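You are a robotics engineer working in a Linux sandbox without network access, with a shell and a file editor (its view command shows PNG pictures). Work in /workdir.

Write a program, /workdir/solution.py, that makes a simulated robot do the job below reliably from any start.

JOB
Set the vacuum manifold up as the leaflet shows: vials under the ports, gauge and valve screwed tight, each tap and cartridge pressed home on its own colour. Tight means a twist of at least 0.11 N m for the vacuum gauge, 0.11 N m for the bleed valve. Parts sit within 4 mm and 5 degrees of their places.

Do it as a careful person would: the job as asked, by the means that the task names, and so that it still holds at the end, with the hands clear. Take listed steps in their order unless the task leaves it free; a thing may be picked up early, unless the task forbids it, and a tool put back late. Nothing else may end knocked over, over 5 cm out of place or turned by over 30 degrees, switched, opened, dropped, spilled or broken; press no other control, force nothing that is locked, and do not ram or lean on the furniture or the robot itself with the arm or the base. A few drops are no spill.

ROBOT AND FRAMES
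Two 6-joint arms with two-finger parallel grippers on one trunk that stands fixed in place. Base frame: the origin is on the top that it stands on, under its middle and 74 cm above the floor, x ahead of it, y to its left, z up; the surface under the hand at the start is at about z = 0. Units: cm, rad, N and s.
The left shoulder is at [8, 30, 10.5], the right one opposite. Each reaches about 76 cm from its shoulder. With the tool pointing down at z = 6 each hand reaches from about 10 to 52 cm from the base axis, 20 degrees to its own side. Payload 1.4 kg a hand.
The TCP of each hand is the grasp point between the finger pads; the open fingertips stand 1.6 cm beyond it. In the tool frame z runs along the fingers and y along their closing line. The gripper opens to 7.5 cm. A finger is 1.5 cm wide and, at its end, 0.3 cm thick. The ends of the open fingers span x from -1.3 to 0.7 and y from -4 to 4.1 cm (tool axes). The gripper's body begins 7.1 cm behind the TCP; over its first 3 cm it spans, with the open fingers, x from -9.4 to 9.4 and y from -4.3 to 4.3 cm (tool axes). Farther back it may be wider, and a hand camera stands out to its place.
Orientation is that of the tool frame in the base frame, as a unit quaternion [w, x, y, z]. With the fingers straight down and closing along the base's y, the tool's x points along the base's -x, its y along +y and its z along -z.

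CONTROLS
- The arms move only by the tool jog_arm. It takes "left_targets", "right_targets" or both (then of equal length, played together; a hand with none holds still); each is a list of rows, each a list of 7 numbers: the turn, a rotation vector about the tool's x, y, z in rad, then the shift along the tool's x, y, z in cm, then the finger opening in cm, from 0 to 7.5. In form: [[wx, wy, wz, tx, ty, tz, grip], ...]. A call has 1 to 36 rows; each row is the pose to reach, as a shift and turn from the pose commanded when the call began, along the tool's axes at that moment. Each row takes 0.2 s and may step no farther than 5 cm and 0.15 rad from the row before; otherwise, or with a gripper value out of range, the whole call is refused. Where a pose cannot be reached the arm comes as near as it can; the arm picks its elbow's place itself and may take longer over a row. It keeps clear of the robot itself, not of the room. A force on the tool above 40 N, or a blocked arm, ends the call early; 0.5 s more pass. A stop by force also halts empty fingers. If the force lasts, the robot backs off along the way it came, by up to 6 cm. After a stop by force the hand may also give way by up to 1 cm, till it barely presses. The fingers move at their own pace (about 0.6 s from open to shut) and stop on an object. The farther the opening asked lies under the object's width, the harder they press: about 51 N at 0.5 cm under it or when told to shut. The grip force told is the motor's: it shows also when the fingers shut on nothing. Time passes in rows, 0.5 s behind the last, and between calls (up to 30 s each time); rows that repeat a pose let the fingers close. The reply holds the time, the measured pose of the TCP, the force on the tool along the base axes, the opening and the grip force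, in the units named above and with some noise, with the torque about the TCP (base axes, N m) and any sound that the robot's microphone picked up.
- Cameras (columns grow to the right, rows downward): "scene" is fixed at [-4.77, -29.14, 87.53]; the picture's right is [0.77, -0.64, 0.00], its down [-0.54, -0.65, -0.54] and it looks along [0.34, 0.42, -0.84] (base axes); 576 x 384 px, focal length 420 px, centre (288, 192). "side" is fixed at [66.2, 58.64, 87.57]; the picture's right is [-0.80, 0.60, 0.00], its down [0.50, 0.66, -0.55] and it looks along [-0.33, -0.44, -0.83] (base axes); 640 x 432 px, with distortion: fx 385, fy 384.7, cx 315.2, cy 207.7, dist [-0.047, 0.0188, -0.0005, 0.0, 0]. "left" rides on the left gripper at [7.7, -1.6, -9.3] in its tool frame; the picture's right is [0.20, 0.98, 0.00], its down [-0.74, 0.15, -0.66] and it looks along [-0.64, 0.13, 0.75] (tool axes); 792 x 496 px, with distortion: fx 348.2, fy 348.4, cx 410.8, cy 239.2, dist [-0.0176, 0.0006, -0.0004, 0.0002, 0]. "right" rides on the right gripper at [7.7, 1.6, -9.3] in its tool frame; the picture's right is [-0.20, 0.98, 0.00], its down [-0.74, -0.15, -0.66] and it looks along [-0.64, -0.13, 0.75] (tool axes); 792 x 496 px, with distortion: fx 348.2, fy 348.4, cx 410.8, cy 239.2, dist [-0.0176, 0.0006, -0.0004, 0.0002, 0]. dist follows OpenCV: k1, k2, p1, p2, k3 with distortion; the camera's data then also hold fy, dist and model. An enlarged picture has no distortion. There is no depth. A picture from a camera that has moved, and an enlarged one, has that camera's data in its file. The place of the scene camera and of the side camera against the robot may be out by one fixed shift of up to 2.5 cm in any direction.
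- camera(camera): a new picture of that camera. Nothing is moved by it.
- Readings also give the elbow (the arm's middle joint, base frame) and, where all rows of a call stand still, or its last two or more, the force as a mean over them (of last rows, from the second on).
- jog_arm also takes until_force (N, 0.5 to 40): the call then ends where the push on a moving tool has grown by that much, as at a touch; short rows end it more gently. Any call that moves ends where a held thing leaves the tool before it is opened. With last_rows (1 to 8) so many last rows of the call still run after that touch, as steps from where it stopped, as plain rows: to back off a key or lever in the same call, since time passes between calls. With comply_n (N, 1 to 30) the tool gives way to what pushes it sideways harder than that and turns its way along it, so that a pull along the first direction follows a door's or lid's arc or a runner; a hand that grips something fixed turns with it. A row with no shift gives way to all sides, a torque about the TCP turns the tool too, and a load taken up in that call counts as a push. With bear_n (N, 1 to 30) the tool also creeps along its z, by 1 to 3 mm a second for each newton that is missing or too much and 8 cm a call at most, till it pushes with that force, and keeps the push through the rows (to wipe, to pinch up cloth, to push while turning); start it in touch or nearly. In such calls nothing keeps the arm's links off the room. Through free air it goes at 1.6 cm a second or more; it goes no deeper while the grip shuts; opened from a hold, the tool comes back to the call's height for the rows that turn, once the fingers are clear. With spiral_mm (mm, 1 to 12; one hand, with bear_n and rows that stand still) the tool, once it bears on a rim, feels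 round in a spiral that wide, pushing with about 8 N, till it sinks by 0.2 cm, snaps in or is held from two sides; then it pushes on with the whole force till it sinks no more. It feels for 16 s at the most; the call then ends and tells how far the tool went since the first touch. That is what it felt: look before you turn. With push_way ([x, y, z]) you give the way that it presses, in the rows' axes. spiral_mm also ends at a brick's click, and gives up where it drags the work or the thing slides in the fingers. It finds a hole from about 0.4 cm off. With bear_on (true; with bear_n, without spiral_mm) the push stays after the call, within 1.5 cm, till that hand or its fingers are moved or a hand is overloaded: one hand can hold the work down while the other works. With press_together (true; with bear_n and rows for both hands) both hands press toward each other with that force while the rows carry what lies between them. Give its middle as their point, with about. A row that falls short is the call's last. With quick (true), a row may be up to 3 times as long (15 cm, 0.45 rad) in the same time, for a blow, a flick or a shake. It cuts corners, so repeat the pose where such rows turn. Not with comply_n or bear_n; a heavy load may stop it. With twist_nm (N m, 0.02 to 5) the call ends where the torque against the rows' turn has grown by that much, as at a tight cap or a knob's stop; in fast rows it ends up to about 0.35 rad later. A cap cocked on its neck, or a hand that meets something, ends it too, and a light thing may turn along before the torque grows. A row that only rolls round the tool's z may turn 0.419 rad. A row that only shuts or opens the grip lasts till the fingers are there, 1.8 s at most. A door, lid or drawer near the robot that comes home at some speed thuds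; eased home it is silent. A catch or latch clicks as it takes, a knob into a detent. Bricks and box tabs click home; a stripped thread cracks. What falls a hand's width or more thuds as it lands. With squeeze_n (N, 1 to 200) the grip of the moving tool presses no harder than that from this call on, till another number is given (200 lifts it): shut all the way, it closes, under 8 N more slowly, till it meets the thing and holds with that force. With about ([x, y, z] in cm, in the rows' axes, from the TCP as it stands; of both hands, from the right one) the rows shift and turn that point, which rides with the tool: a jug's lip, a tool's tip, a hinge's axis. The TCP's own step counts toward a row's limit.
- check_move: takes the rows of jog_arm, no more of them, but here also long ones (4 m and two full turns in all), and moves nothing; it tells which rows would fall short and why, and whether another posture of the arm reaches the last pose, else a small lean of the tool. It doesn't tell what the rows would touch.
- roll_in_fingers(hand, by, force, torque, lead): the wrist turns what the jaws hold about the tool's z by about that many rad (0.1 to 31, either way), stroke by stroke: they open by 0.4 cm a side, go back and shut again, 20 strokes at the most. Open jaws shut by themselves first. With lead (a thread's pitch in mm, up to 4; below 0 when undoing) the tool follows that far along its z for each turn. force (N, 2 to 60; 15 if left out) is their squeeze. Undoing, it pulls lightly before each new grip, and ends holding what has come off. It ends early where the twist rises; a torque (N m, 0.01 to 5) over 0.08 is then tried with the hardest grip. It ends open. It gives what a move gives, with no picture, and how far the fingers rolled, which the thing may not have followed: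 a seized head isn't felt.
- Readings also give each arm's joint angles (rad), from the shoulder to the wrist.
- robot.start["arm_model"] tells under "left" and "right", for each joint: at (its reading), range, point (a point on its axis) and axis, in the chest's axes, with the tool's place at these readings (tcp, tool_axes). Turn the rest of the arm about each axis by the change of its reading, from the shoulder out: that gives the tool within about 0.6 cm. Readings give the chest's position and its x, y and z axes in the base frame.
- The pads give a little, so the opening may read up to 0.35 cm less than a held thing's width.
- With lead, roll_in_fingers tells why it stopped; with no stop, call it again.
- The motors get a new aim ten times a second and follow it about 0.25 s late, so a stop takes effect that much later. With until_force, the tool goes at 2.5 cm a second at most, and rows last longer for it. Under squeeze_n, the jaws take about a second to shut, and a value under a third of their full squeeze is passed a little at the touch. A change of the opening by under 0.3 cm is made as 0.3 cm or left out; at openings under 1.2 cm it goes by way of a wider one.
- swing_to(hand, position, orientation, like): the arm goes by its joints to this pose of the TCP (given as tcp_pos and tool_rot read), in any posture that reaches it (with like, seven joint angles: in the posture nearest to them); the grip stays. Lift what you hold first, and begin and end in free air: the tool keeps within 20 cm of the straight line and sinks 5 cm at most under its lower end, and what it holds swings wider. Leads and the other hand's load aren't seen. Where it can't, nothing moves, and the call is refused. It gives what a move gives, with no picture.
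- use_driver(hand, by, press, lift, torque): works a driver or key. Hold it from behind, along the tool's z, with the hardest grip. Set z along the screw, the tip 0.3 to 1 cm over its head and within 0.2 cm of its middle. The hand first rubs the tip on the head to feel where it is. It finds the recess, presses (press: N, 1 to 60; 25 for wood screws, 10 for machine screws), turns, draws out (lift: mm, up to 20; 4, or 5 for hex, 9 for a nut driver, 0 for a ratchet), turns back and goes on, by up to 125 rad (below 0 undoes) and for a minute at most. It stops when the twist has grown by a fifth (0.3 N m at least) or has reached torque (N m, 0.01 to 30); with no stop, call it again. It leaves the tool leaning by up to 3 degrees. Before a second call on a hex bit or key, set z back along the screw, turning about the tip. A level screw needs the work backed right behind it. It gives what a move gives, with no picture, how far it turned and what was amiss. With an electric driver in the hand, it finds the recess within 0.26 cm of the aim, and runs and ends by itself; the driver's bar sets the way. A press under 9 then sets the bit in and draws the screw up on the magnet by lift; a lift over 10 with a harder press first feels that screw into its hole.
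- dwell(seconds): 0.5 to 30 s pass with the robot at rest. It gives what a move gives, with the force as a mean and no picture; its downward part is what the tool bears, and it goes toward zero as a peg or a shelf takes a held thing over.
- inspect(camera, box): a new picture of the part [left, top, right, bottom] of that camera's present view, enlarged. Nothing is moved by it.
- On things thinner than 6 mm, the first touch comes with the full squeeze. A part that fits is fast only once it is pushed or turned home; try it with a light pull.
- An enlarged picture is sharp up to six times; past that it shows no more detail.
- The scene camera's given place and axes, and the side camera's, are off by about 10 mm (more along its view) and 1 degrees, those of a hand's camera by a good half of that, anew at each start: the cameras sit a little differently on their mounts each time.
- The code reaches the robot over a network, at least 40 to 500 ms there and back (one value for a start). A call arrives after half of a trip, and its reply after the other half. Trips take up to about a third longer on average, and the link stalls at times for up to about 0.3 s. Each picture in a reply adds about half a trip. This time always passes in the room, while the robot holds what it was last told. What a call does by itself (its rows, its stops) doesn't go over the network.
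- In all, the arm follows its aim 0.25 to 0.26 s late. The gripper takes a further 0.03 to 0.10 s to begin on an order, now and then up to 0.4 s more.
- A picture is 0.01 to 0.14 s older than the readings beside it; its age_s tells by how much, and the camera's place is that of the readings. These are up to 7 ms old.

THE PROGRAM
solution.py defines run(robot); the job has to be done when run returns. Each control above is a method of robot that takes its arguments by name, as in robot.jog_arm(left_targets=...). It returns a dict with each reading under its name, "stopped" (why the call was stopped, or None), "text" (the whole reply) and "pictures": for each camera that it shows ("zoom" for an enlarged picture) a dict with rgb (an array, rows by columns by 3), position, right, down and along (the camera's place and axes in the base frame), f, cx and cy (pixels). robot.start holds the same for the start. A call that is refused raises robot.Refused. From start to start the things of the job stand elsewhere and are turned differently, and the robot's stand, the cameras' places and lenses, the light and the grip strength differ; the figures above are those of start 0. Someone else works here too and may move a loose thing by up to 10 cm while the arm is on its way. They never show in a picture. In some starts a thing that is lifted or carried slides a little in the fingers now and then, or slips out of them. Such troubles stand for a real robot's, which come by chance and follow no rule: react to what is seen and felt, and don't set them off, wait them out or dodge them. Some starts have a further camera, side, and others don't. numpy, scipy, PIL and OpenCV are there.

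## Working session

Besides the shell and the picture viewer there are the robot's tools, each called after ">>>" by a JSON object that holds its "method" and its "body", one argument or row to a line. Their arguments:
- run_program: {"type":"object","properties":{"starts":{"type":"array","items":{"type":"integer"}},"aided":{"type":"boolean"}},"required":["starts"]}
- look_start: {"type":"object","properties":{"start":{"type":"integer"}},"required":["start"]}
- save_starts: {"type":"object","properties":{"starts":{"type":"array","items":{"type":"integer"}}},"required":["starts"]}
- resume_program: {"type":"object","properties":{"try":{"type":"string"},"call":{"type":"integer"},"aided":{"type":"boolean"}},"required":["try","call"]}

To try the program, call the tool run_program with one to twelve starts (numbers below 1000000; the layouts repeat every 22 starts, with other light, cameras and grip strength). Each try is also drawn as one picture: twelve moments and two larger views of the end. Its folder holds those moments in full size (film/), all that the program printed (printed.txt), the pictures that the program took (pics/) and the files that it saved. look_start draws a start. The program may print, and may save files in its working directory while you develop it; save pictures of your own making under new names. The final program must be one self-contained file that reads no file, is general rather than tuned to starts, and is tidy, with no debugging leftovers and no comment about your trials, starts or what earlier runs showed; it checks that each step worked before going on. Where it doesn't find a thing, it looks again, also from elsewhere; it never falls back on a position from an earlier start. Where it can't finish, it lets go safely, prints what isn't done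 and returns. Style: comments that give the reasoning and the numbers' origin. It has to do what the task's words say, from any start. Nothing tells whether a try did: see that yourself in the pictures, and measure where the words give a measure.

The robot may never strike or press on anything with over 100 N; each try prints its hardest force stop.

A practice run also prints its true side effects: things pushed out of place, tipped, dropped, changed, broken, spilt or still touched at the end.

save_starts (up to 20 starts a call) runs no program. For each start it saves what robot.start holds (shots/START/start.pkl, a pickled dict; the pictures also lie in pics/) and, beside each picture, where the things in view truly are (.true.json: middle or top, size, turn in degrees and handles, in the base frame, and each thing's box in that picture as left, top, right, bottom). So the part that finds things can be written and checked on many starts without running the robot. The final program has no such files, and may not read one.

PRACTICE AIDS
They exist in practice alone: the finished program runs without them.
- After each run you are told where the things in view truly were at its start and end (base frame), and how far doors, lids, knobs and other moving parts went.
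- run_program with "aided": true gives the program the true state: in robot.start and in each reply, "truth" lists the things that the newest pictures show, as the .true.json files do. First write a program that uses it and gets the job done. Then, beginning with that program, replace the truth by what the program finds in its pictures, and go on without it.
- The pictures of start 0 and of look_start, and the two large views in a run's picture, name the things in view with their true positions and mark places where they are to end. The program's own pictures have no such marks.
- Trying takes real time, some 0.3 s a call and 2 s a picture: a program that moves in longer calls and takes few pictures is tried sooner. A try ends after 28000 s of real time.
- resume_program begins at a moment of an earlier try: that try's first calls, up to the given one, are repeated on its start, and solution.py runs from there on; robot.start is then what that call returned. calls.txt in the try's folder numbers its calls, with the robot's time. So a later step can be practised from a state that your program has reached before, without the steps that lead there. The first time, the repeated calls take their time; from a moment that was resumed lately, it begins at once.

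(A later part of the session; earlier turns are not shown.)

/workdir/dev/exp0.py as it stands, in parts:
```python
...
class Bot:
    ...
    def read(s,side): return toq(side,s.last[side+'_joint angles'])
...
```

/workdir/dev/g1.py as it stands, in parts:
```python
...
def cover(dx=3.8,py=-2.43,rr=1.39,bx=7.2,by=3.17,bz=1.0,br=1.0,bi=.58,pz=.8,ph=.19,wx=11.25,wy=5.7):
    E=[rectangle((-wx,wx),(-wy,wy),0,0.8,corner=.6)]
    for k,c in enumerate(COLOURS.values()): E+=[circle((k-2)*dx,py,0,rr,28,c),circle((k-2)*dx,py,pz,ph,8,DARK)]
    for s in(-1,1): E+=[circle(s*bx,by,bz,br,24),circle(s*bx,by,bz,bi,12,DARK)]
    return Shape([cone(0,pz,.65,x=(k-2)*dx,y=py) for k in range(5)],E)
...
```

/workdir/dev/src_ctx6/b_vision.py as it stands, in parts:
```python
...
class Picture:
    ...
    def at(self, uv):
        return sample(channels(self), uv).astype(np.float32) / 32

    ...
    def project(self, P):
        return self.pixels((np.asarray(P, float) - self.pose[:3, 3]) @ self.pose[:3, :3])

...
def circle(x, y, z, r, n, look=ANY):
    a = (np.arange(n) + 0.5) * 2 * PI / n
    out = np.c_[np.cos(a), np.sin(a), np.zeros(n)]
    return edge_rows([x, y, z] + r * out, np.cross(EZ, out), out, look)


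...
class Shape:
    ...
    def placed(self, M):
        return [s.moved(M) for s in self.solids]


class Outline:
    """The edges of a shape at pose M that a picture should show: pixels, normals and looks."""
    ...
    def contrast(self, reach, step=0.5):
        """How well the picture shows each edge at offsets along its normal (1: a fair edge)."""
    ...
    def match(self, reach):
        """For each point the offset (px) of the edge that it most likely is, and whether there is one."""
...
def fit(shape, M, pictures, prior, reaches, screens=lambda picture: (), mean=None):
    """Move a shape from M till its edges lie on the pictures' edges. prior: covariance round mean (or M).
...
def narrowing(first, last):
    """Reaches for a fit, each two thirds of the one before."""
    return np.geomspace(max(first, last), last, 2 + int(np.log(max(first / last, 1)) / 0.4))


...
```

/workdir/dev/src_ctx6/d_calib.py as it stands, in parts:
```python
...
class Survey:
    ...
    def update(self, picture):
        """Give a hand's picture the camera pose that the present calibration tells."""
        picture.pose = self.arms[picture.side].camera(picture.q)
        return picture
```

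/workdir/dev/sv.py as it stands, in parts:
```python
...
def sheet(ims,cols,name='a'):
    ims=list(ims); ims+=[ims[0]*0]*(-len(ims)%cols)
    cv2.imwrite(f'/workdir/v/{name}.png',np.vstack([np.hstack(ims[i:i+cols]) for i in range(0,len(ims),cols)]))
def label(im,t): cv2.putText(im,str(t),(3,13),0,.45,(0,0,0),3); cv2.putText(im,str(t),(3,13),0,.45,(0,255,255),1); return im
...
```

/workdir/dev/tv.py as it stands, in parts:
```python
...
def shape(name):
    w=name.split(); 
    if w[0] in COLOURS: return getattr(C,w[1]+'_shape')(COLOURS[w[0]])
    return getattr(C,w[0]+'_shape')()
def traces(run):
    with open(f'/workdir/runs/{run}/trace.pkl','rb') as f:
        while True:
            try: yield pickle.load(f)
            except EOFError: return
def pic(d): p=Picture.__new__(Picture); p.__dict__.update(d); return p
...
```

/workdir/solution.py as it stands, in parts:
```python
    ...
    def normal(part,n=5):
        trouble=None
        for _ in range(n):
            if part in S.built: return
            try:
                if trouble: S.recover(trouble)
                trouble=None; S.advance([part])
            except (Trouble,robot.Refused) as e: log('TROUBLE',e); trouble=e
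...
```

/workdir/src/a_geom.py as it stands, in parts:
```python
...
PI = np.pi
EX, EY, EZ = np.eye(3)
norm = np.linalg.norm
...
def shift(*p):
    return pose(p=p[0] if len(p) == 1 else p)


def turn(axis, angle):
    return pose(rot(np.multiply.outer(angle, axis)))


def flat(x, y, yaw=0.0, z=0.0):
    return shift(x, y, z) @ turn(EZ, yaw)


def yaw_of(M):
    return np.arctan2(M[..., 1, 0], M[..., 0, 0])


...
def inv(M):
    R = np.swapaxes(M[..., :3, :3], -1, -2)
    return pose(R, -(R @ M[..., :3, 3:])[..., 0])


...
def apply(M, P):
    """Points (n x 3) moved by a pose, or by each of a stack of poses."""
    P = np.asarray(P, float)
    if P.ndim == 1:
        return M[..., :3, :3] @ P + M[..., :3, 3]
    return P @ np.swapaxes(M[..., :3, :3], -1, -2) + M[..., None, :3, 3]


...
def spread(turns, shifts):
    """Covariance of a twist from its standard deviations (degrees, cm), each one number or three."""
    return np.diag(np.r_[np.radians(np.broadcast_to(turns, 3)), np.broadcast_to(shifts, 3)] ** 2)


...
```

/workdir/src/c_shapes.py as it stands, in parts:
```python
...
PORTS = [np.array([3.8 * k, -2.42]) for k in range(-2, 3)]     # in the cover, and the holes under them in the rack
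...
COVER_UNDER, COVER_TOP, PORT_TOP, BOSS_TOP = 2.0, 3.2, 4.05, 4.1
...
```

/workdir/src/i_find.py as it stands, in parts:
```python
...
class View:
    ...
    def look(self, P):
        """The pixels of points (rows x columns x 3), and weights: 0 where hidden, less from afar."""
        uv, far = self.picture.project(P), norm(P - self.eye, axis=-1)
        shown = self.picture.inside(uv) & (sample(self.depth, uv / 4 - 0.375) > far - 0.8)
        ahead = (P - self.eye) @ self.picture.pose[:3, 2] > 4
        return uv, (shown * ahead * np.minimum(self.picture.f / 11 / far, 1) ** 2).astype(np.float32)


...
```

View /workdir/v/a.png

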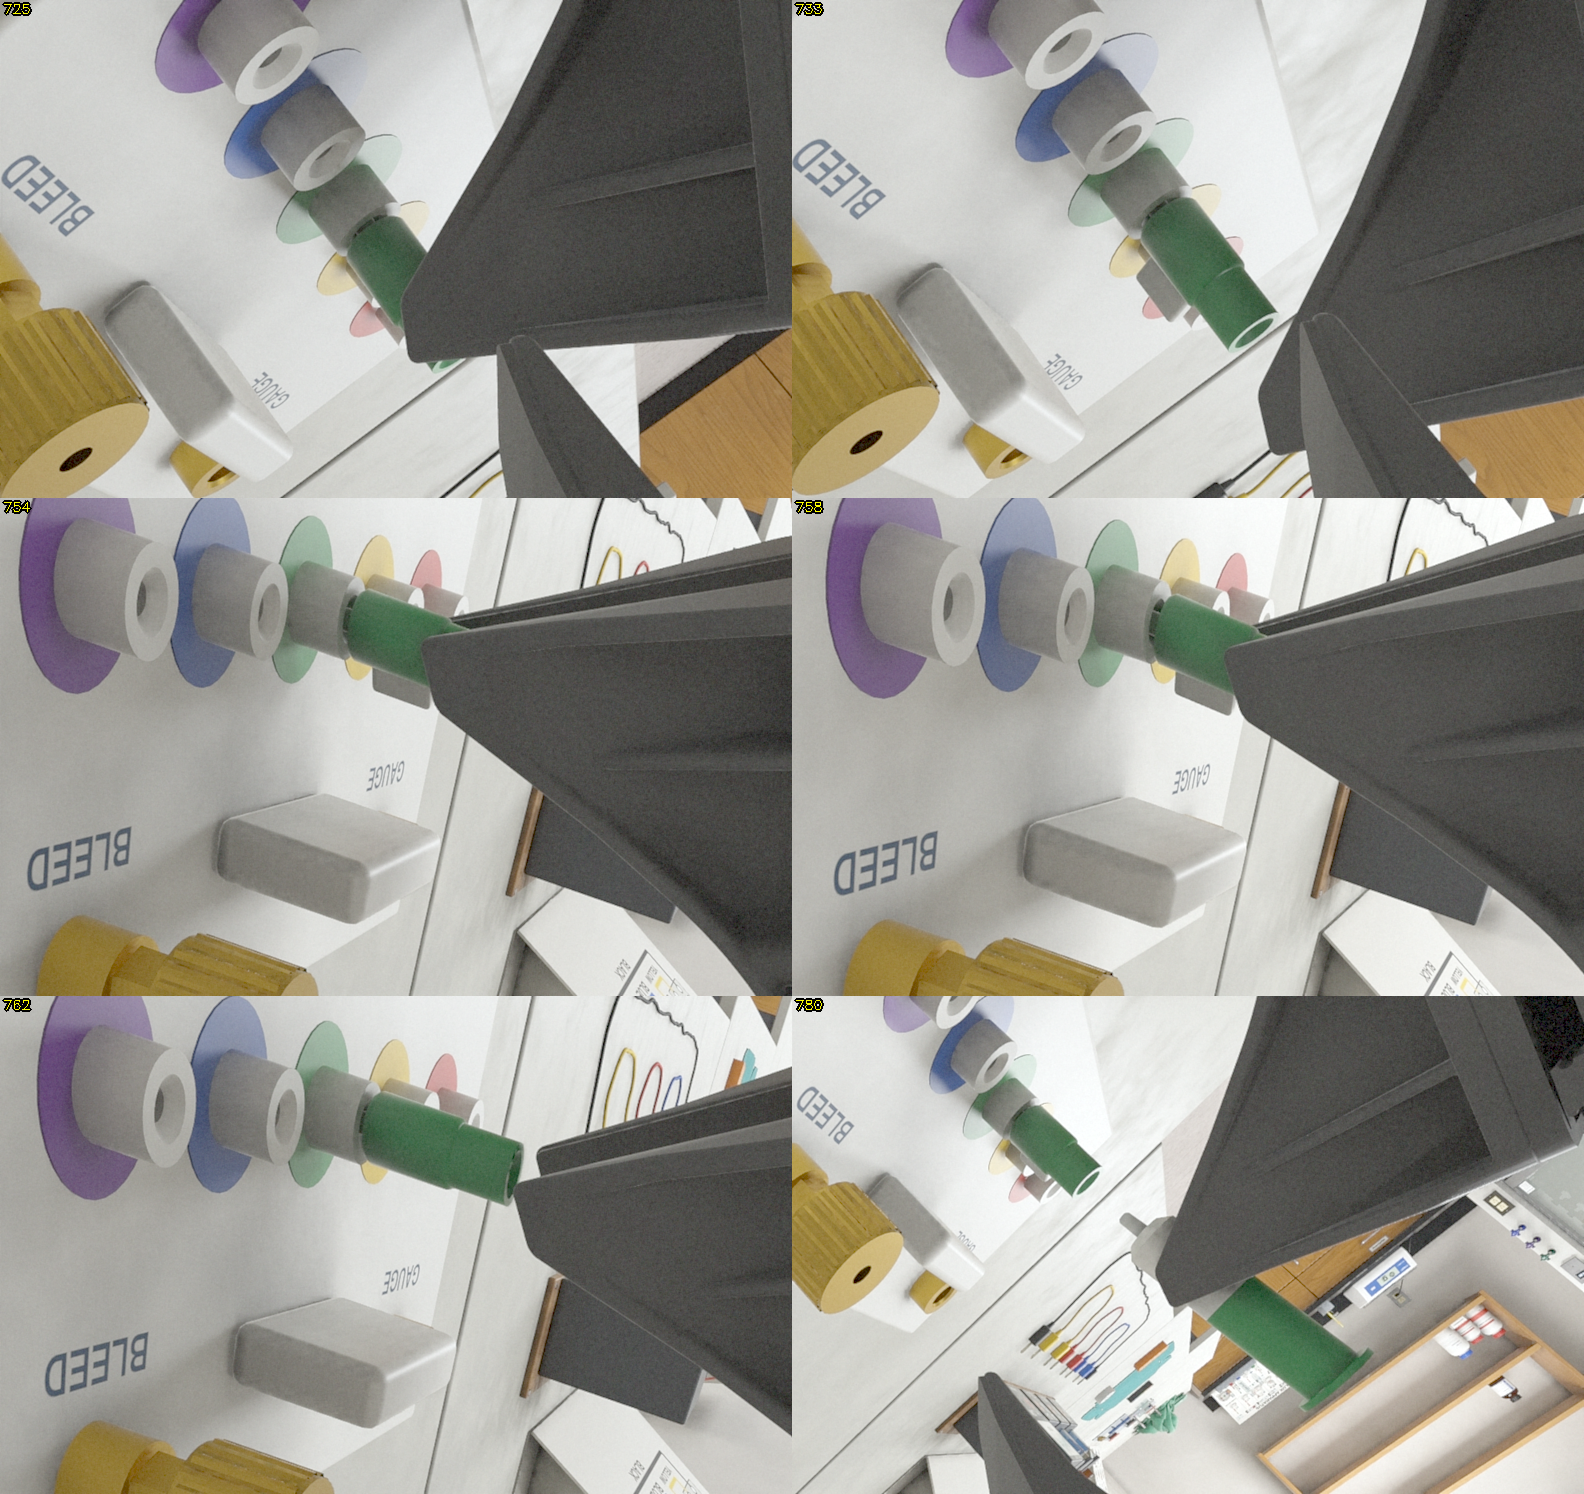

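```bash
cd /workdir; sed -n 1,332p src/b_vision.py
```

```text
from a_geom import *  #dev


# ======================================================================================
# Pictures, shapes, and the fit of a shape's edges to pictures
# ======================================================================================

# Brightness and two colour differences. They are linear in R, G, B, so blur does not move an edge.
OPPONENT = np.array([[1 / 3, 1 / 3, 1 / 3], [0.7, -0.7, 0], [0.4, 0.4, -0.8]], np.float32)
# What lies inside an edge, against outside. The fourth channel is the faint green of glass.
LIGHT, DARK, GLASS, ANY = np.eye(4)[0], -np.eye(4)[0], np.eye(4)[3], np.zeros(4)


def tint(rgb):
    v = OPPONENT @ np.array(rgb, float)
    return unit([0, v[1], v[2], 0])


COLOURS = {"red": tint([175, 30, 30]), "yellow": tint([205, 165, 25]), "green": tint([30, 125, 60]),
           "blue": tint([25, 65, 165]), "purple": tint([105, 45, 150])}       # in the ports' order
BRASS = tint([170, 115, 20])


class Picture:
    """One picture with its camera's data. pose is the best knowledge of where the camera stood."""

    def __init__(self, data, balance=None):
        self.rgb = data["rgb"]
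        self.f, self.fy = data["f"], data.get("fy", data["f"])
        self.centre = np.array([data["cx"], data["cy"]])
        self.dist = np.array(data.get("dist", np.zeros(5)), float)
        self.given = self.pose = trued(pose(np.array([data["right"], data["down"], data["along"]]).T, data["position"]))
        self.size = np.array(self.rgb.shape[1::-1])
        self.balance = self.grey_balance() if balance is None else balance
        self.side = self.q = self.opening = None

    def grey_balance(self):
        """Gains that make the bench, which fills most of a picture, grey."""
        px = self.rgb[::6, ::6].reshape(-1, 3).astype(float)
        grey = (px.min(1) > 0.6 * px.max(1)) & (px.max(1) < 250) & (px.mean(1) > np.percentile(px.mean(1), 40))
        middle = np.median(px[grey], 0) if grey.sum() > 50 else np.ones(3)
        return (middle.mean() / middle).astype(np.float32)

    @property
    def image(self):
        return channels(self).astype(np.float32) / 32

    def at(self, uv):
        return sample(channels(self), uv).astype(np.float32) / 32

    def pixels(self, P):
        """Pixels of points given in the camera's frame."""
        z = np.maximum(P[..., 2], 0.3)
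        x, y = np.clip(P[..., 0] / z, -3, 3), np.clip(P[..., 1] / z, -3, 3)
        k1, k2, p1, p2, _ = self.dist
        r = x * x + y * y
        g = 1 + r * (k1 + k2 * r)
        return np.stack([self.f * (x * g + 2 * p1 * x * y + p2 * (r + 2 * x * x)),
                         self.fy * (y * g + p1 * (r + 2 * y * y) + 2 * p2 * x * y)], -1) + self.centre

    def project(self, P):
        return self.pixels((np.asarray(P, float) - self.pose[:3, 3]) @ self.pose[:3, :3])

    def inside(self, uv, border=3):
        return ((uv > border) & (uv < self.size - 1 - border)).all(-1)

    def rays(self, uv):
        K = np.array([[self.f, 0, self.centre[0]], [0, self.fy, self.centre[1]], [0, 0, 1]])
        xy = cv2.undistortPoints(np.asarray(uv, float).reshape(-1, 1, 2), K, self.dist)[:, 0]
        return unit(np.c_[xy, np.ones(len(xy))] @ self.pose[:3, :3].T)

    def on_level(self, uv, z):
        d = self.rays(uv)
        return self.pose[:3, 3] + d * ((z - self.pose[2, 3]) / np.minimum(d[:, 2], -0.02))[:, None]


@functools.lru_cache(maxsize=32)
def channels(picture):
    """Brightness, two colour differences and the tint of glass, in 32nds to save memory."""
    smooth = cv2.GaussianBlur(picture.rgb.astype(np.float32), (0, 0), 0.7)
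    # Glass is about 4 % greener than what lies behind it. The logarithm makes that the same in the shade.
    logs = cv2.log(cv2.transform(cv2.GaussianBlur(smooth, (0, 0), 1.1), np.c_[np.diag(picture.balance), [8] * 3]))
    green = np.clip(cv2.transform(logs, np.float32([[-0.6, 1, -0.4]])), -0.05, 0.12) * 700
    return (cv2.merge([cv2.transform(smooth, OPPONENT * picture.balance), green]) * 32).astype(np.int16)


def sample(image, uv):
    """The image's values at pixels uv (rows x columns x 2), interpolated."""
    return cv2.remap(image, np.ascontiguousarray(uv, np.float32), None, cv2.INTER_LINEAR,
                     borderMode=cv2.BORDER_REPLICATE)


class Solid:
    """A box, or a cone along z, round the origin of M. planes: rows (normal, offset) that bound it there."""

    def __init__(self, M, half, planes, is_round):
        self.M, self.half, self.planes, self.is_round = M, np.asarray(half, float), planes, is_round
        self.centre, self.radius = M[:3, 3], norm(self.half[is_round:])
        self.normals = planes[:, :3] @ M[:3, :3].T
        self.offsets = planes[:, 3] + self.normals @ self.centre
        self.extent = np.minimum(np.abs(M[:3, :3]) @ self.half, self.radius)

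    def moved(self, M):
        return Solid(M @ self.M, self.half, self.planes, self.is_round)

    def gap(self, P):
        """Distance of points from the body (a cone counts with its wide end); below 0 inside."""
        d = np.abs((P - self.centre) @ self.M[:3, :3])
        if self.is_round:
            d = np.stack([np.hypot(d[..., 0], d[..., 1]), d[..., 2]], -1)
        d = d - self.half[self.is_round:]
        return norm(np.maximum(d, 0), axis=-1) + np.minimum(d.max(-1), 0)

    def entry(self, P, eye, skin):
        """What share of the way from eye to each point lies before the body, shrunk by skin (1: all of it)."""
        slope = (P - eye) @ self.normals.T
        t = (self.offsets - skin - self.normals @ eye) / np.where(np.abs(slope) < 1e-9, 1e-9, slope)
        enter = np.where(slope < 0, t, 0).max(-1, initial=0)
        return np.where(enter < np.where(slope >= 0, t, 1).min(-1, initial=1), enter, 1)


def box(x, y, z):
    low, high = np.array([x, y, z], float).T
    half = (high - low) / 2
    return Solid(shift(low + half), half, np.c_[np.r_[np.eye(3), -np.eye(3)], np.r_[half, half]], 0)


def cone(z0, z1, r0, r1=None, x=0.0, y=0.0):
    r1 = r0 if r1 is None else r1
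    a, r, h = np.arange(16) * PI / 8, max(r0, r1), (z1 - z0) / 2
    sides = unit(np.c_[np.cos(a), np.sin(a), np.full(16, (r0 - r1) / (2 * h))])
    planes = np.c_[np.r_[sides, [EZ, -EZ]], np.r_[np.full(16, sides[0, 0] * (r0 + r1) / 2), h, h]]
    return Solid(shift(x, y, z0 + h), [r, r, h], planes, 1)


def rod(a, b, radius):
    return cone(0, norm(b - a), radius).moved(frame(b - a, [0.3, 0.5, 0.1], a))


def free_sight(solids, P, eye, skin=0.03):
    """What share of the way from eye to each point is free."""
    out, ray = np.ones(len(P)), P - eye
    length = np.maximum((ray * ray).sum(1), 1e-9)
    for s in solids:
        to = s.centre - eye
        along = ray @ to
        t = np.clip(along / length, 0, out)
        near = np.flatnonzero(to @ to - t * (2 * along - t * length) < s.radius ** 2)
        if len(near):
            out[near] = np.minimum(out[near], s.entry(P[near], eye, skin))
    return out


def hidden(solids, P, eye, skin=0.03):
    return free_sight(solids, P, eye, skin) < 1


# An edge is a table with a row for each point on it: place, tangent, the way out, what lies inside.
NO_EDGES = np.zeros((0, 13))


def edge_rows(P, tangent, out, look):
    return np.hstack([np.broadcast_to(v, (len(P), np.shape(v)[-1])) for v in (P, tangent, out, look)])


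def moved_edges(M, rows):
    return np.hstack([apply(M, rows[:, :3]), rows[:, 3:6] @ M[:3, :3].T, rows[:, 6:9] @ M[:3, :3].T, rows[:, 9:]])


def line(a, b, n, out=EZ, look=ANY):
    a, b = np.array(a, float), np.array(b, float)
    return edge_rows(a + np.outer((np.arange(n) + 0.5) / n, b - a), unit(b - a), out, look)


def circle(x, y, z, r, n, look=ANY):
    a = (np.arange(n) + 0.5) * 2 * PI / n
    out = np.c_[np.cos(a), np.sin(a), np.zeros(n)]
    return edge_rows([x, y, z] + r * out, np.cross(EZ, out), out, look)


def rectangle(x, y, z, nx, ny, look=ANY, corner=0.3):
    """A level rectangle, without its corners, which are rounded."""
    return np.vstack([line([x[0] + corner, y[k], z], [x[1] - corner, y[k], z], nx, (2 * k - 1) * EY, look)
                      for k in (0, 1)] +
                     [line([x[k], y[0] + corner, z], [x[k], y[1] - corner, z], ny, (2 * k - 1) * EX, look)
                      for k in (0, 1)])


def flanks(eye, z0, z1, r0, r1, n, look=ANY, x=0.0, y=0.0):
    """The two outlines of a cone along z, as seen from eye."""
    v = eye - [x, y, z0]
    cos = (r0 + (r1 - r0) / (z1 - z0) * v[2]) / max(np.hypot(v[0], v[1]), 1e-6)
    if abs(cos) >= 0.98:
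        return NO_EDGES
    rows = []
    for a in np.arctan2(v[1], v[0]) + np.arccos(cos) * np.array([-1, 1]):
        out = np.array([np.cos(a), np.sin(a), 0])
        rows.append(line([x, y, z0] + r0 * out, [x, y, z1] + r1 * out, n, out, look))
    return np.vstack(rows)


class Shape:
    """A thing's solids and edges in its own frame. curved(eye) gives the edges that depend on the view;
    faint is the least contrast that counts as an edge."""

    def __init__(self, solids, edges=(), curved=None, faint=1.0, clear=False):
        self.solids, self.curved, self.faint, self.clear = list(solids), curved, faint, clear
        self.edges = np.vstack([NO_EDGES, *edges])

    def seen_from(self, eye):
        rows = self.edges if self.curved is None else np.vstack([self.edges, self.curved(eye)])
        return rows if self.clear else rows[~hidden(self.solids, rows[:, :3], eye)]

    def placed(self, M):
        return [s.moved(M) for s in self.solids]


class Outline:
    """The edges of a shape at pose M that a picture should show: pixels, normals and looks."""

    def __init__(self, picture, shape, M, screens=()):
        self.picture, self.faint = picture, shape.faint
        rows = shape.seen_from(apply(inv(M), picture.pose[:3, 3]))
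        self.all = len(rows)
        to_camera = inv(picture.pose) @ M
        P = apply(to_camera, rows[:, :3])
        keep = (P[:, 2] > 2) & picture.inside(picture.pixels(P))
        keep[keep] = ~hidden(screens, apply(M, rows[keep, :3]), picture.pose[:3, 3], -0.1)
        self.rows = rows[keep]
        self.points, self.look = self.rows[:, :3], self.rows[:, 9:]
        self.scale = picture.f / P[keep, 2].mean() if keep.any() else 1         # px for a cm
        self.place(M)

    def place(self, M):
        to_camera = inv(self.picture.pose) @ M
        self.uv, along, out = self.picture.pixels(apply(to_camera, np.vstack(
            [self.points, self.points + 0.01 * self.rows[:, 3:6], self.points + 0.01 * self.rows[:, 6:9]]))
        ).reshape(3, -1, 2)
        normal = unit((along - self.uv)[:, ::-1] * [1, -1])
        self.normal = normal * np.where((normal * (out - self.uv)).sum(1) < 0, -1, 1)[:, None]

    def contrast(self, reach, step=0.5):
        """How well the picture shows each edge at offsets along its normal (1: a fair edge)."""
        gap = max(1, round(1 / step))
        offsets = np.arange(-round(reach / step) - gap, round(reach / step) + gap + 1) * step
        v = self.picture.at(self.uv[:, None] + offsets[:, None] * self.normal[:, None])
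        change = v[:, :-2 * gap] - v[:, 2 * gap:]
        strength = np.where(self.look.any(1)[:, None], (change * self.look[:, None]).sum(2),
                            norm(change[..., :3], axis=2))
        # A fair edge steps by 5 % of the brightness round it, and by more than the grain.
        return offsets[gap:-gap], strength / (2.5 + 0.05 * v[:, gap:-gap, 0]) / self.faint

    def match(self, reach):
        """For each point the offset (px) of the edge that it most likely is, and whether there is one."""
        offsets, c = self.contrast(reach + 0.5, max(0.5, reach / 16))
        peak = (c[:, 1:-1] >= c[:, :-2]) & (c[:, 1:-1] > c[:, 2:]) & (c[:, 1:-1] > 1)
        merit = peak * np.sqrt(np.abs(c[:, 1:-1])) * np.exp(-0.5 * (offsets[1:-1] / (0.7 * reach)) ** 2)
        k, i = np.arange(len(c)), merit.argmax(1) + 1
        a, b, d = c[k, i - 1], c[k, i], c[k, i + 1]
        fine = 0.5 * (a - d) / np.minimum(a - 2 * b + d, -1e-6) * (offsets[1] - offsets[0])
        return offsets[i] + np.clip(fine, -1, 1), peak.any(1)

    def jacobian(self, M):
        """Pixels along the normal for each unit of a twist in the shape's frame."""
        to_camera = inv(self.picture.pose) @ M
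        P = apply(to_camera, self.points)
        g = self.normal * self.picture.f / P[:, 2:]
        g = np.c_[g, -(g * P[:, :2]).sum(1) / P[:, 2]] @ to_camera[:3, :3]
        return np.c_[np.cross(self.points, g), g]


class Fit:
    """pose; info: what the pictures tell about it; seen: edge points in view; score: the share found."""

    def __init__(self, M, info, seen, score):
        self.pose, self.info, self.seen, self.score = M, info, seen, score


def fit(shape, M, pictures, prior, reaches, screens=lambda picture: (), mean=None):
    """Move a shape from M till its edges lie on the pictures' edges. prior: covariance round mean (or M).
    reaches: how far (cm, but 2 px at least) an edge is sought in each round."""
    mean = M if mean is None else mean
    stiffness = np.linalg.inv(prior)
    for n, reach in enumerate(reaches):
        if n % 2 == 0:
            outlines = [o for o in (Outline(p, shape, M, screens(p)) for p in pictures) if len(o.points) > 3]
        if not outlines:
            return Fit(M, np.zeros((6, 6)), 0, 0.0)
        rows, seen = [], 0
        for o in outlines:
            o.place(M)
            pixels = np.clip(reach * o.scale, 2, 60)
            offset, ok = o.match(pixels)
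            rows.append(np.c_[o.jacobian(M), offset, np.full(len(ok), pixels)][ok])
            seen += len(ok)
        rows = np.vstack(rows)
        J, error, pixels = rows[:, :6], rows[:, 6], rows[:, 7]
        back, x = to_twist(inv(M) @ mean), np.zeros(6)
        # Neighbouring points err alike, so each counts as no better than 1.5 px.
        for width in (0.5, 0.35, 0.25, 0.25, 0.25):
            weight = 1 / (1 + ((error - J @ x) / (width * pixels)) ** 2) ** 2 / np.maximum(1.5, pixels / 2) ** 2
            info = J.T @ (J * weight[:, None])
            x = np.linalg.solve(info + stiffness, J.T @ (weight * error) + stiffness @ back)
        M = M @ from_twist(x)
    return Fit(trued(M), info, seen, (np.abs(error - J @ x) < pixels / 2).sum() / seen)


def narrowing(first, last):
    """Reaches for a fit, each two thirds of the one before."""
    return np.geomspace(max(first, last), last, 2 + int(np.log(max(first / last, 1)) / 0.4))


def slide(shape, M, picture, reach, screens=(), keep=1):
    """Poses that show the shape slid across the picture (by up to reach cm) onto the best matches."""
    o = Outline(picture, shape, M, screens)
    if len(o.points) < 8:
        return [M]
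    reach *= o.scale
    step = max(1.5, reach / 14)
    grid = np.arange(-reach, reach + 0.1, step)
    moves = np.stack(np.meshgrid(grid, grid), -1).reshape(-1, 2)
    pick = slice(None, None, max(1, len(o.points) // 150))
    uv, normal, look = o.uv[pick] + moves[:, None], o.normal[pick] * step * 0.8, o.look[pick]
    a, b = picture.at(uv - normal), picture.at(uv + normal)
    c = np.where(look.any(1), ((a - b) * look).sum(2), 0.6 * norm((a - b)[..., :3], axis=2))
    merit = np.tanh(np.maximum(c, -2) / (2.5 + 0.025 * (a + b)[..., 0]) / (3 * shape.faint)).mean(1)
    out = []
    for _ in range(keep):
        best = moves[merit.argmax()]
        merit[norm(moves - best, axis=1) < 3 * step] = -1
        out.append(shift(picture.pose[:3, :2] @ best / o.scale) @ M)
    return out
```

```bash
cd /workdir/dev; rm -f ../v/*.png; cat > u1.py <<'EOF'
from tv import *
from m_job import *
G={}
for call,tag,d,items in traces('013_start4'):
    if 720<=call<=790: G.setdefault(call,[pic(d),{}])[1].update(dict(items))
tap=shape('green tap'); cover=shape('cover'); ims=[]
for c in (725,729,732,733,753,754,758,761,762,779,780):
    p,it=G[c]; C=it['cover']
    if 'green tap' not in it: continue
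    seat=C@shift(*PORTS[2],PORT_TOP-.78); yaw=yaw_of(inv(seat)@it['green tap']); row=[]
    best=None
    for h in np.arange(0,.8,.05):
        M=seat@shift(0,0,h)@turn(EZ,yaw)
        r=fit(tap,M,[p],spread([.5,.5,3],[.03,.03,.03]),[.06,.05,.05])
        row.append(round(r.score*100))
        if best is None or r.score>best.score: best=r
    print(c,p.side,row,(inv(seat)@best.pose)[:3,3])
    if c in (733,762):
        im=cv2.resize((255*(p.rgb[...,::-1]/255.)**.5).astype(np.uint8),None,fx=3,fy=3,interpolation=cv2.INTER_CUBIC)
        for sh,M in ((tap,best.pose),(cover,C)):
            o=Outline(p,sh,M); off,ok=o.match(max(2,.05*o.scale))
            for u,g in zip(o.uv,ok): cv2.circle(im,tuple(((u*3+1)*16).round().astype(int).tolist()),24,(0,255,0) if g else (255,0,255),-1,cv2.LINE_AA,4)
        u=(p.project(apply(seat,[0,0,1.5]))*3).astype(int); ims.append(cv2.resize(im[max(u[1]-350,0):u[1]+350,u[0]-390:u[0]+390],(780,700)))
sheet(ims,2)
EOF
python u1.py
```

```text
725 right [0, 3, 1, 0, 3, 0, 8, 10, 6, 3, 3, 1, 4, 3, 6, 5] [0.   0.01 0.34]
729 right [0, 0, 0, 0, 0, 0, 3, 8, 9, 0, 0, 0, 0, 0, 0, 0] [0.   0.   0.39]
732 left [12, 11, 16, 16, 20, 43, 43, 43, 42, 41, 41, 36, 19, 16, 17, 19] [-0.02  0.03  0.27]
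733 right [18, 14, 21, 21, 22, 29, 34, 26, 26, 22, 22, 23, 19, 21, 19, 19] [ 0.   -0.02  0.3 ]
753 left [15, 14, 12, 13, 12, 11, 27, 25, 13, 12, 13, 12, 11, 13, 12, 17] [-0.01  0.01  0.31]
754 right [4, 3, 5, 5, 10, 10, 10, 4, 2, 1, 2, 2, 3, 2, 1, 3] [0.   0.   0.24]
758 right [3, 2, 5, 10, 8, 5, 6, 4, 5, 0, 2, 2, 0, 0, 2, 1] [-0.   -0.    0.16]
761 left [8, 21, 23, 16, 33, 42, 36, 25, 25, 22, 22, 25, 20, 19, 24, 17] [0.02 0.02 0.25]
762 right [20, 17, 18, 22, 22, 29, 22, 17, 22, 24, 15, 14, 17, 14, 14, 16] [0.   0.02 0.25]
779 left [18, 19, 19, 26, 25, 34, 31, 25, 24, 25, 20, 18, 22, 20, 16, 18] [ 0.01 -0.    0.25]
780 right [29, 28, 32, 27, 38, 39, 26, 30, 28, 22, 25, 24, 22, 30, 24, 23] [ 0.   -0.    0.23]
```

View /workdir/v/a.png

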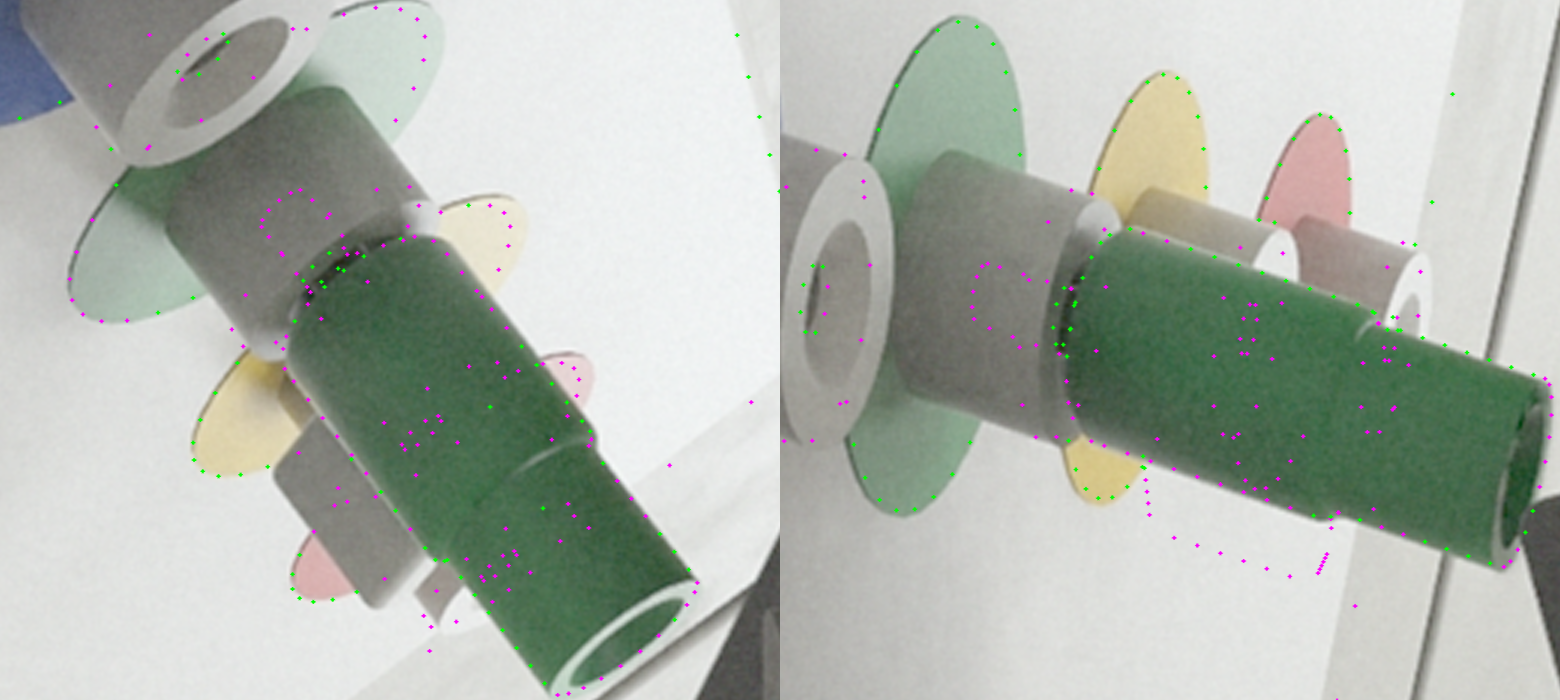

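View /workdir/start0/pics/000_side.png

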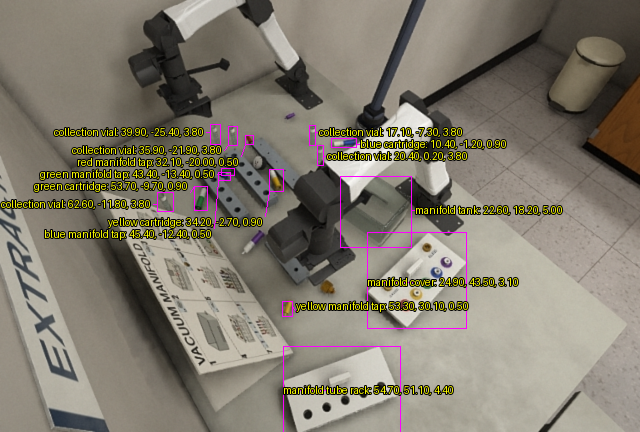

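```bash
cd /workdir; ls start0/pics pics | head -30; ls runs/007_start0/pics | wc -l; ls runs/007_start0; tail -22 runs/007_start0/calls.txt | cut -c1-160
```

```text
pics:

start0/pics:
000_left.json
000_left.png
000_right.json
000_right.png
000_scene.json
000_scene.png
000_side.json
000_side.png
104
calls.txt
film
film.png
log.pkl
pics
printed.txt
rec.pkl
solution.py
57 62.9 s jog_arm
58 62.9 s camera
59 63.0 s inspect
60 65.2 s jog_arm
61 65.2 s camera
62 65.3 s inspect
63 67.6 s jog_arm
64 67.6 s camera
65 67.7 s inspect
66 70.1 s jog_arm
67 70.2 s camera
68 70.2 s inspect
69 71.7 s jog_arm
70 71.7 s camera
71 71.8 s inspect
72 74.0 s jog_arm
73 74.1 s camera
74 74.2 s inspect
75 76.4 s jog_arm
76 76.4 s camera
77 76.5 s inspect
78 81.7 s jog_arm
```

```bash
cd /workdir; rm -f v/*.png; python - <<'EOF'
import glob,cv2,numpy as np
f=sorted(glob.glob('runs/007_start0/pics/*zoom*.png'))
print(len(f)); f=f[-12:]
ims=[cv2.resize(cv2.imread(x),(396,248),interpolation=cv2.INTER_AREA) for x in f]
for x,i in zip(f,ims): cv2.putText(i,x.split('/')[-1],(3,14),0,.5,(0,0,255),1)
cv2.imwrite('v/a.png',np.vstack([np.hstack(ims[k:k+4]) for k in (0,4,8)]))
EOF
```

```text
24
```

View /workdir/v/a.png

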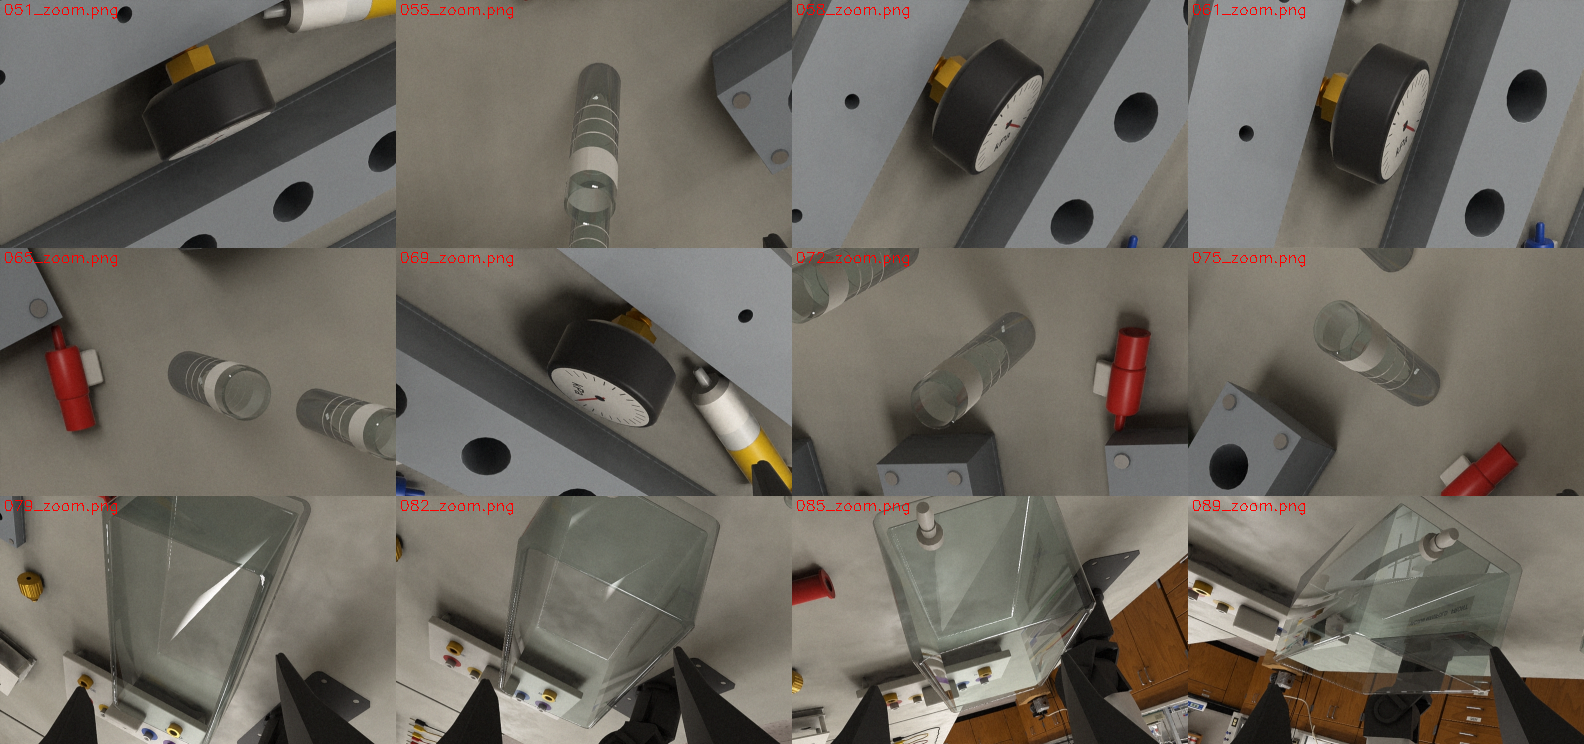

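```bash
cd /workdir; rm -f v/*.png; python - <<'EOF'
import glob,cv2,numpy as np
f=sorted(glob.glob('runs/00[3457]_*/pics/*zoom*.png'))
sc=[]
for x in f:
    a=cv2.imread(x,0); b=cv2.resize(a,(396,248),interpolation=cv2.INTER_AREA); sc.append(((cv2.Canny(b,60,120)>0).mean()*(b>np.percentile(b,90)*.8).mean(),x))
sc.sort(reverse=True); f=[x for _,x in sc[:12]]; print(f)
ims=[cv2.resize(cv2.imread(x),(396,248),interpolation=cv2.INTER_AREA) for x in f]
for k,i in enumerate(ims): cv2.putText(i,str(k),(3,14),0,.5,(0,0,255),1)
cv2.imwrite('v/a.png',np.vstack([np.hstack(ims[k:k+4]) for k in (0,4,8)]))
EOF
```

```text
['runs/003_start2/pics/006_zoom.png', 'runs/007_start0/pics/016_zoom.png', 'runs/003_start2/pics/003_zoom.png', 'runs/003_start2/pics/005_zoom.png', 'runs/003_start2/pics/007_zoom.png', 'runs/007_start0/pics/009_zoom.png', 'runs/007_start0/pics/012_zoom.png', 'runs/007_start7/pics/067_zoom.png', 'runs/007_start7/pics/064_zoom.png', 'runs/003_start2/pics/004_zoom.png', 'runs/003_start2/pics/008_zoom.png', 'runs/003_start2/pics/011_zoom.png']
```

View /workdir/v/a.png

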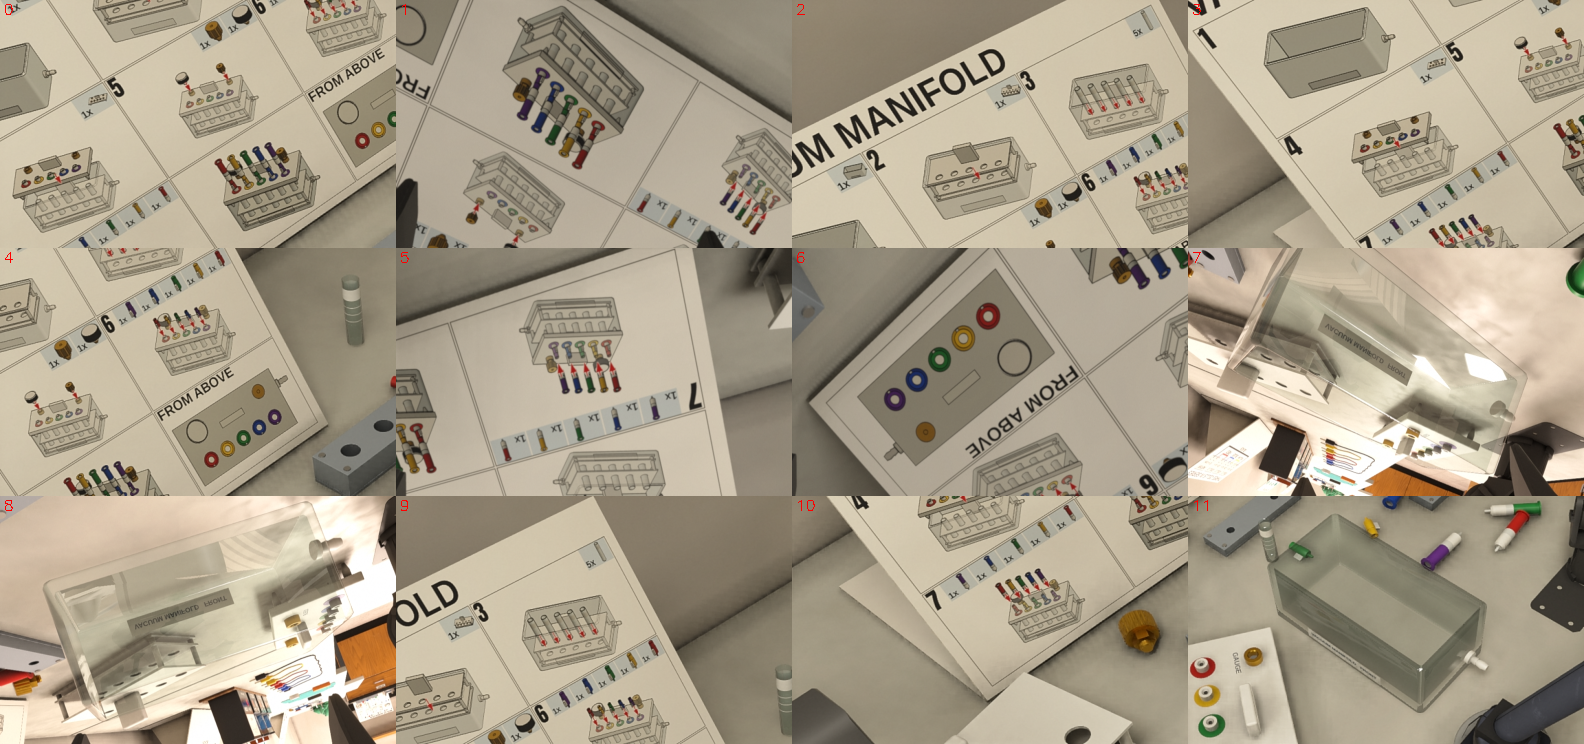

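```bash
cd /workdir; python - <<'EOF'
import re
s=open('src/b_vision.py').read()
old=s[s.index("    def contrast(self, reach, step=0.5):"):s.index("    def match(self, reach):")]
new='''    def contrast(self, reach, step=0.5):
        """How well the picture shows each edge at offsets along its normal (1: a fair edge)."""
        gap = max(1, round(1 / step))
        offsets = np.arange(-round(reach / step) - 2 * gap, round(reach / step) + 2 * gap + 1) * step
        v = self.picture.at(self.uv[:, None] + offsets[:, None] * self.normal[:, None])
        change = v[:, gap:-3 * gap] - v[:, 3 * gap:-gap]
        # In the shade a colour is faint, but its share of the brightness stays. Where that share steps, so does an edge.
        hue = (v[..., 1:3] * self.look[:, None, 1:3]).sum(2) / (v[..., 0] + 12)
        any_step = ~self.look.any(1)[:, None] | (hue[:, :-4 * gap] > np.maximum(hue[:, 4 * gap:], 0) + 0.07)
        strength = np.where(any_step, norm(change[..., :3], axis=2), (change * self.look[:, None]).sum(2))
        # A fair edge steps by 5 % of the brightness round it, and by more than the grain.
        return offsets[2 * gap:-2 * gap], strength / (2.5 + 0.05 * v[:, 2 * gap:-2 * gap, 0]) / self.faint

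'''
open('src/b_vision.py','w').write(s.replace(old,new))
EOF
cd dev; rm -f ../v/*.png; cat > u1.py <<'EOF'
from tv import *
from m_job import *
G={}
for call,tag,d,items in traces('013_start4'):
    if 715<=call<=790: G.setdefault(call,[pic(d),{}])[1].update(dict(items))
tap=shape('green tap'); cover=shape('cover'); ims=[]
for c in (724,725,728,729,732,733,753,754,757,758,761,762,779,780):
    p,it=G[c]; C=it['cover']
    rc=fit(cover,C,[p],spread(.5,.2),narrowing(.2,.05),lambda p:[]); C=rc.pose
    seat=C@flat(*PORTS[2],-PI/2,PORT_TOP-.78)
    best=None
    for yaw in np.radians(np.arange(-180,180,15)):
      for h in (.1,.25,.4,.55):
        M=seat@shift(0,0,h)@turn(EZ,yaw)
        r=fit(tap,M,[p],spread([1,1,8],[.04,.04,.1]),[.12,.08,.05,.05],lambda p:cover.placed(C))
        if best is None or r.score*r.seen>best.score*best.seen: best=r
    o=inv(seat)@best.pose
    print(c,p.side,round(rc.score,2),round(best.score,2),best.seen,o[:3,3],np.degrees(o[:2,2]).round(1),round(np.degrees(yaw_of(o))))
    if c in (732,733,757,758,761,762):
        im=cv2.resize((255*(p.rgb[...,::-1]/255.)**.5).astype(np.uint8),None,fx=2,fy=2,interpolation=cv2.INTER_CUBIC)
        for sh,M in ((tap,best.pose),(cover,C)):
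            o=Outline(p,sh,M); off,ok=o.match(max(2,.05*o.scale))
            for u,g in zip(o.uv,ok): cv2.circle(im,tuple(((u*2+.5)*16).round().astype(int).tolist()),24,(0,255,0) if g else (255,0,255),-1,cv2.LINE_AA,4)
        u=(p.project(apply(seat,[0,0,2]))*2).astype(int); ims.append(label(cv2.resize(im[max(u[1]-270,0):u[1]+270,max(u[0]-270,0):u[0]+270],(520,520)),str(c)))
sheet(ims,3)
EOF
python u1.py
```

```text
724 left 0.28 0.47 87 [-0.01  0.    0.42] [-0.4 -0.6] -27
725 right 0.32 0.4 94 [-0.01  0.    0.32] [-0.2  0.4] 90
728 left 0.29 0.41 92 [-0.02  0.    0.47] [-0.6  0.6] 13
729 right 0.32 0.34 95 [-0.02  0.    0.39] [-0.5  0. ] 73
732 left 0.29 0.61 85 [-0.02 -0.03  0.28] [-0.  -0.3] 155
733 right 0.33 0.71 94 [0.06 0.01 0.32] [-0.8 -0.2] 74
753 left 0.42 0.47 75 [-0.   -0.01  0.25] [-0.2 -0. ] -136
754 right 0.29 0.51 83 [-0.02 -0.    0.28] [-1.  -0.3] -140
757 left 0.45 0.42 90 [ 0.01 -0.03  0.37] [ 0.1 -0.3] 32
758 right 0.29 0.31 84 [-0.04  0.01  0.21] [-0.8  0.1] -142
761 left 0.42 0.85 86 [-0.01  0.01  0.29] [0.  0.6] -118
762 right 0.31 0.94 70 [-0.02 -0.    0.25] [-0.7 -0.1] -74
779 left 0.36 0.51 82 [-0.01  0.02  0.27] [-0.4  0.2] -135
780 right 0.38 0.64 86 [0.02 0.   0.24] [0.1 0.1] 136
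```

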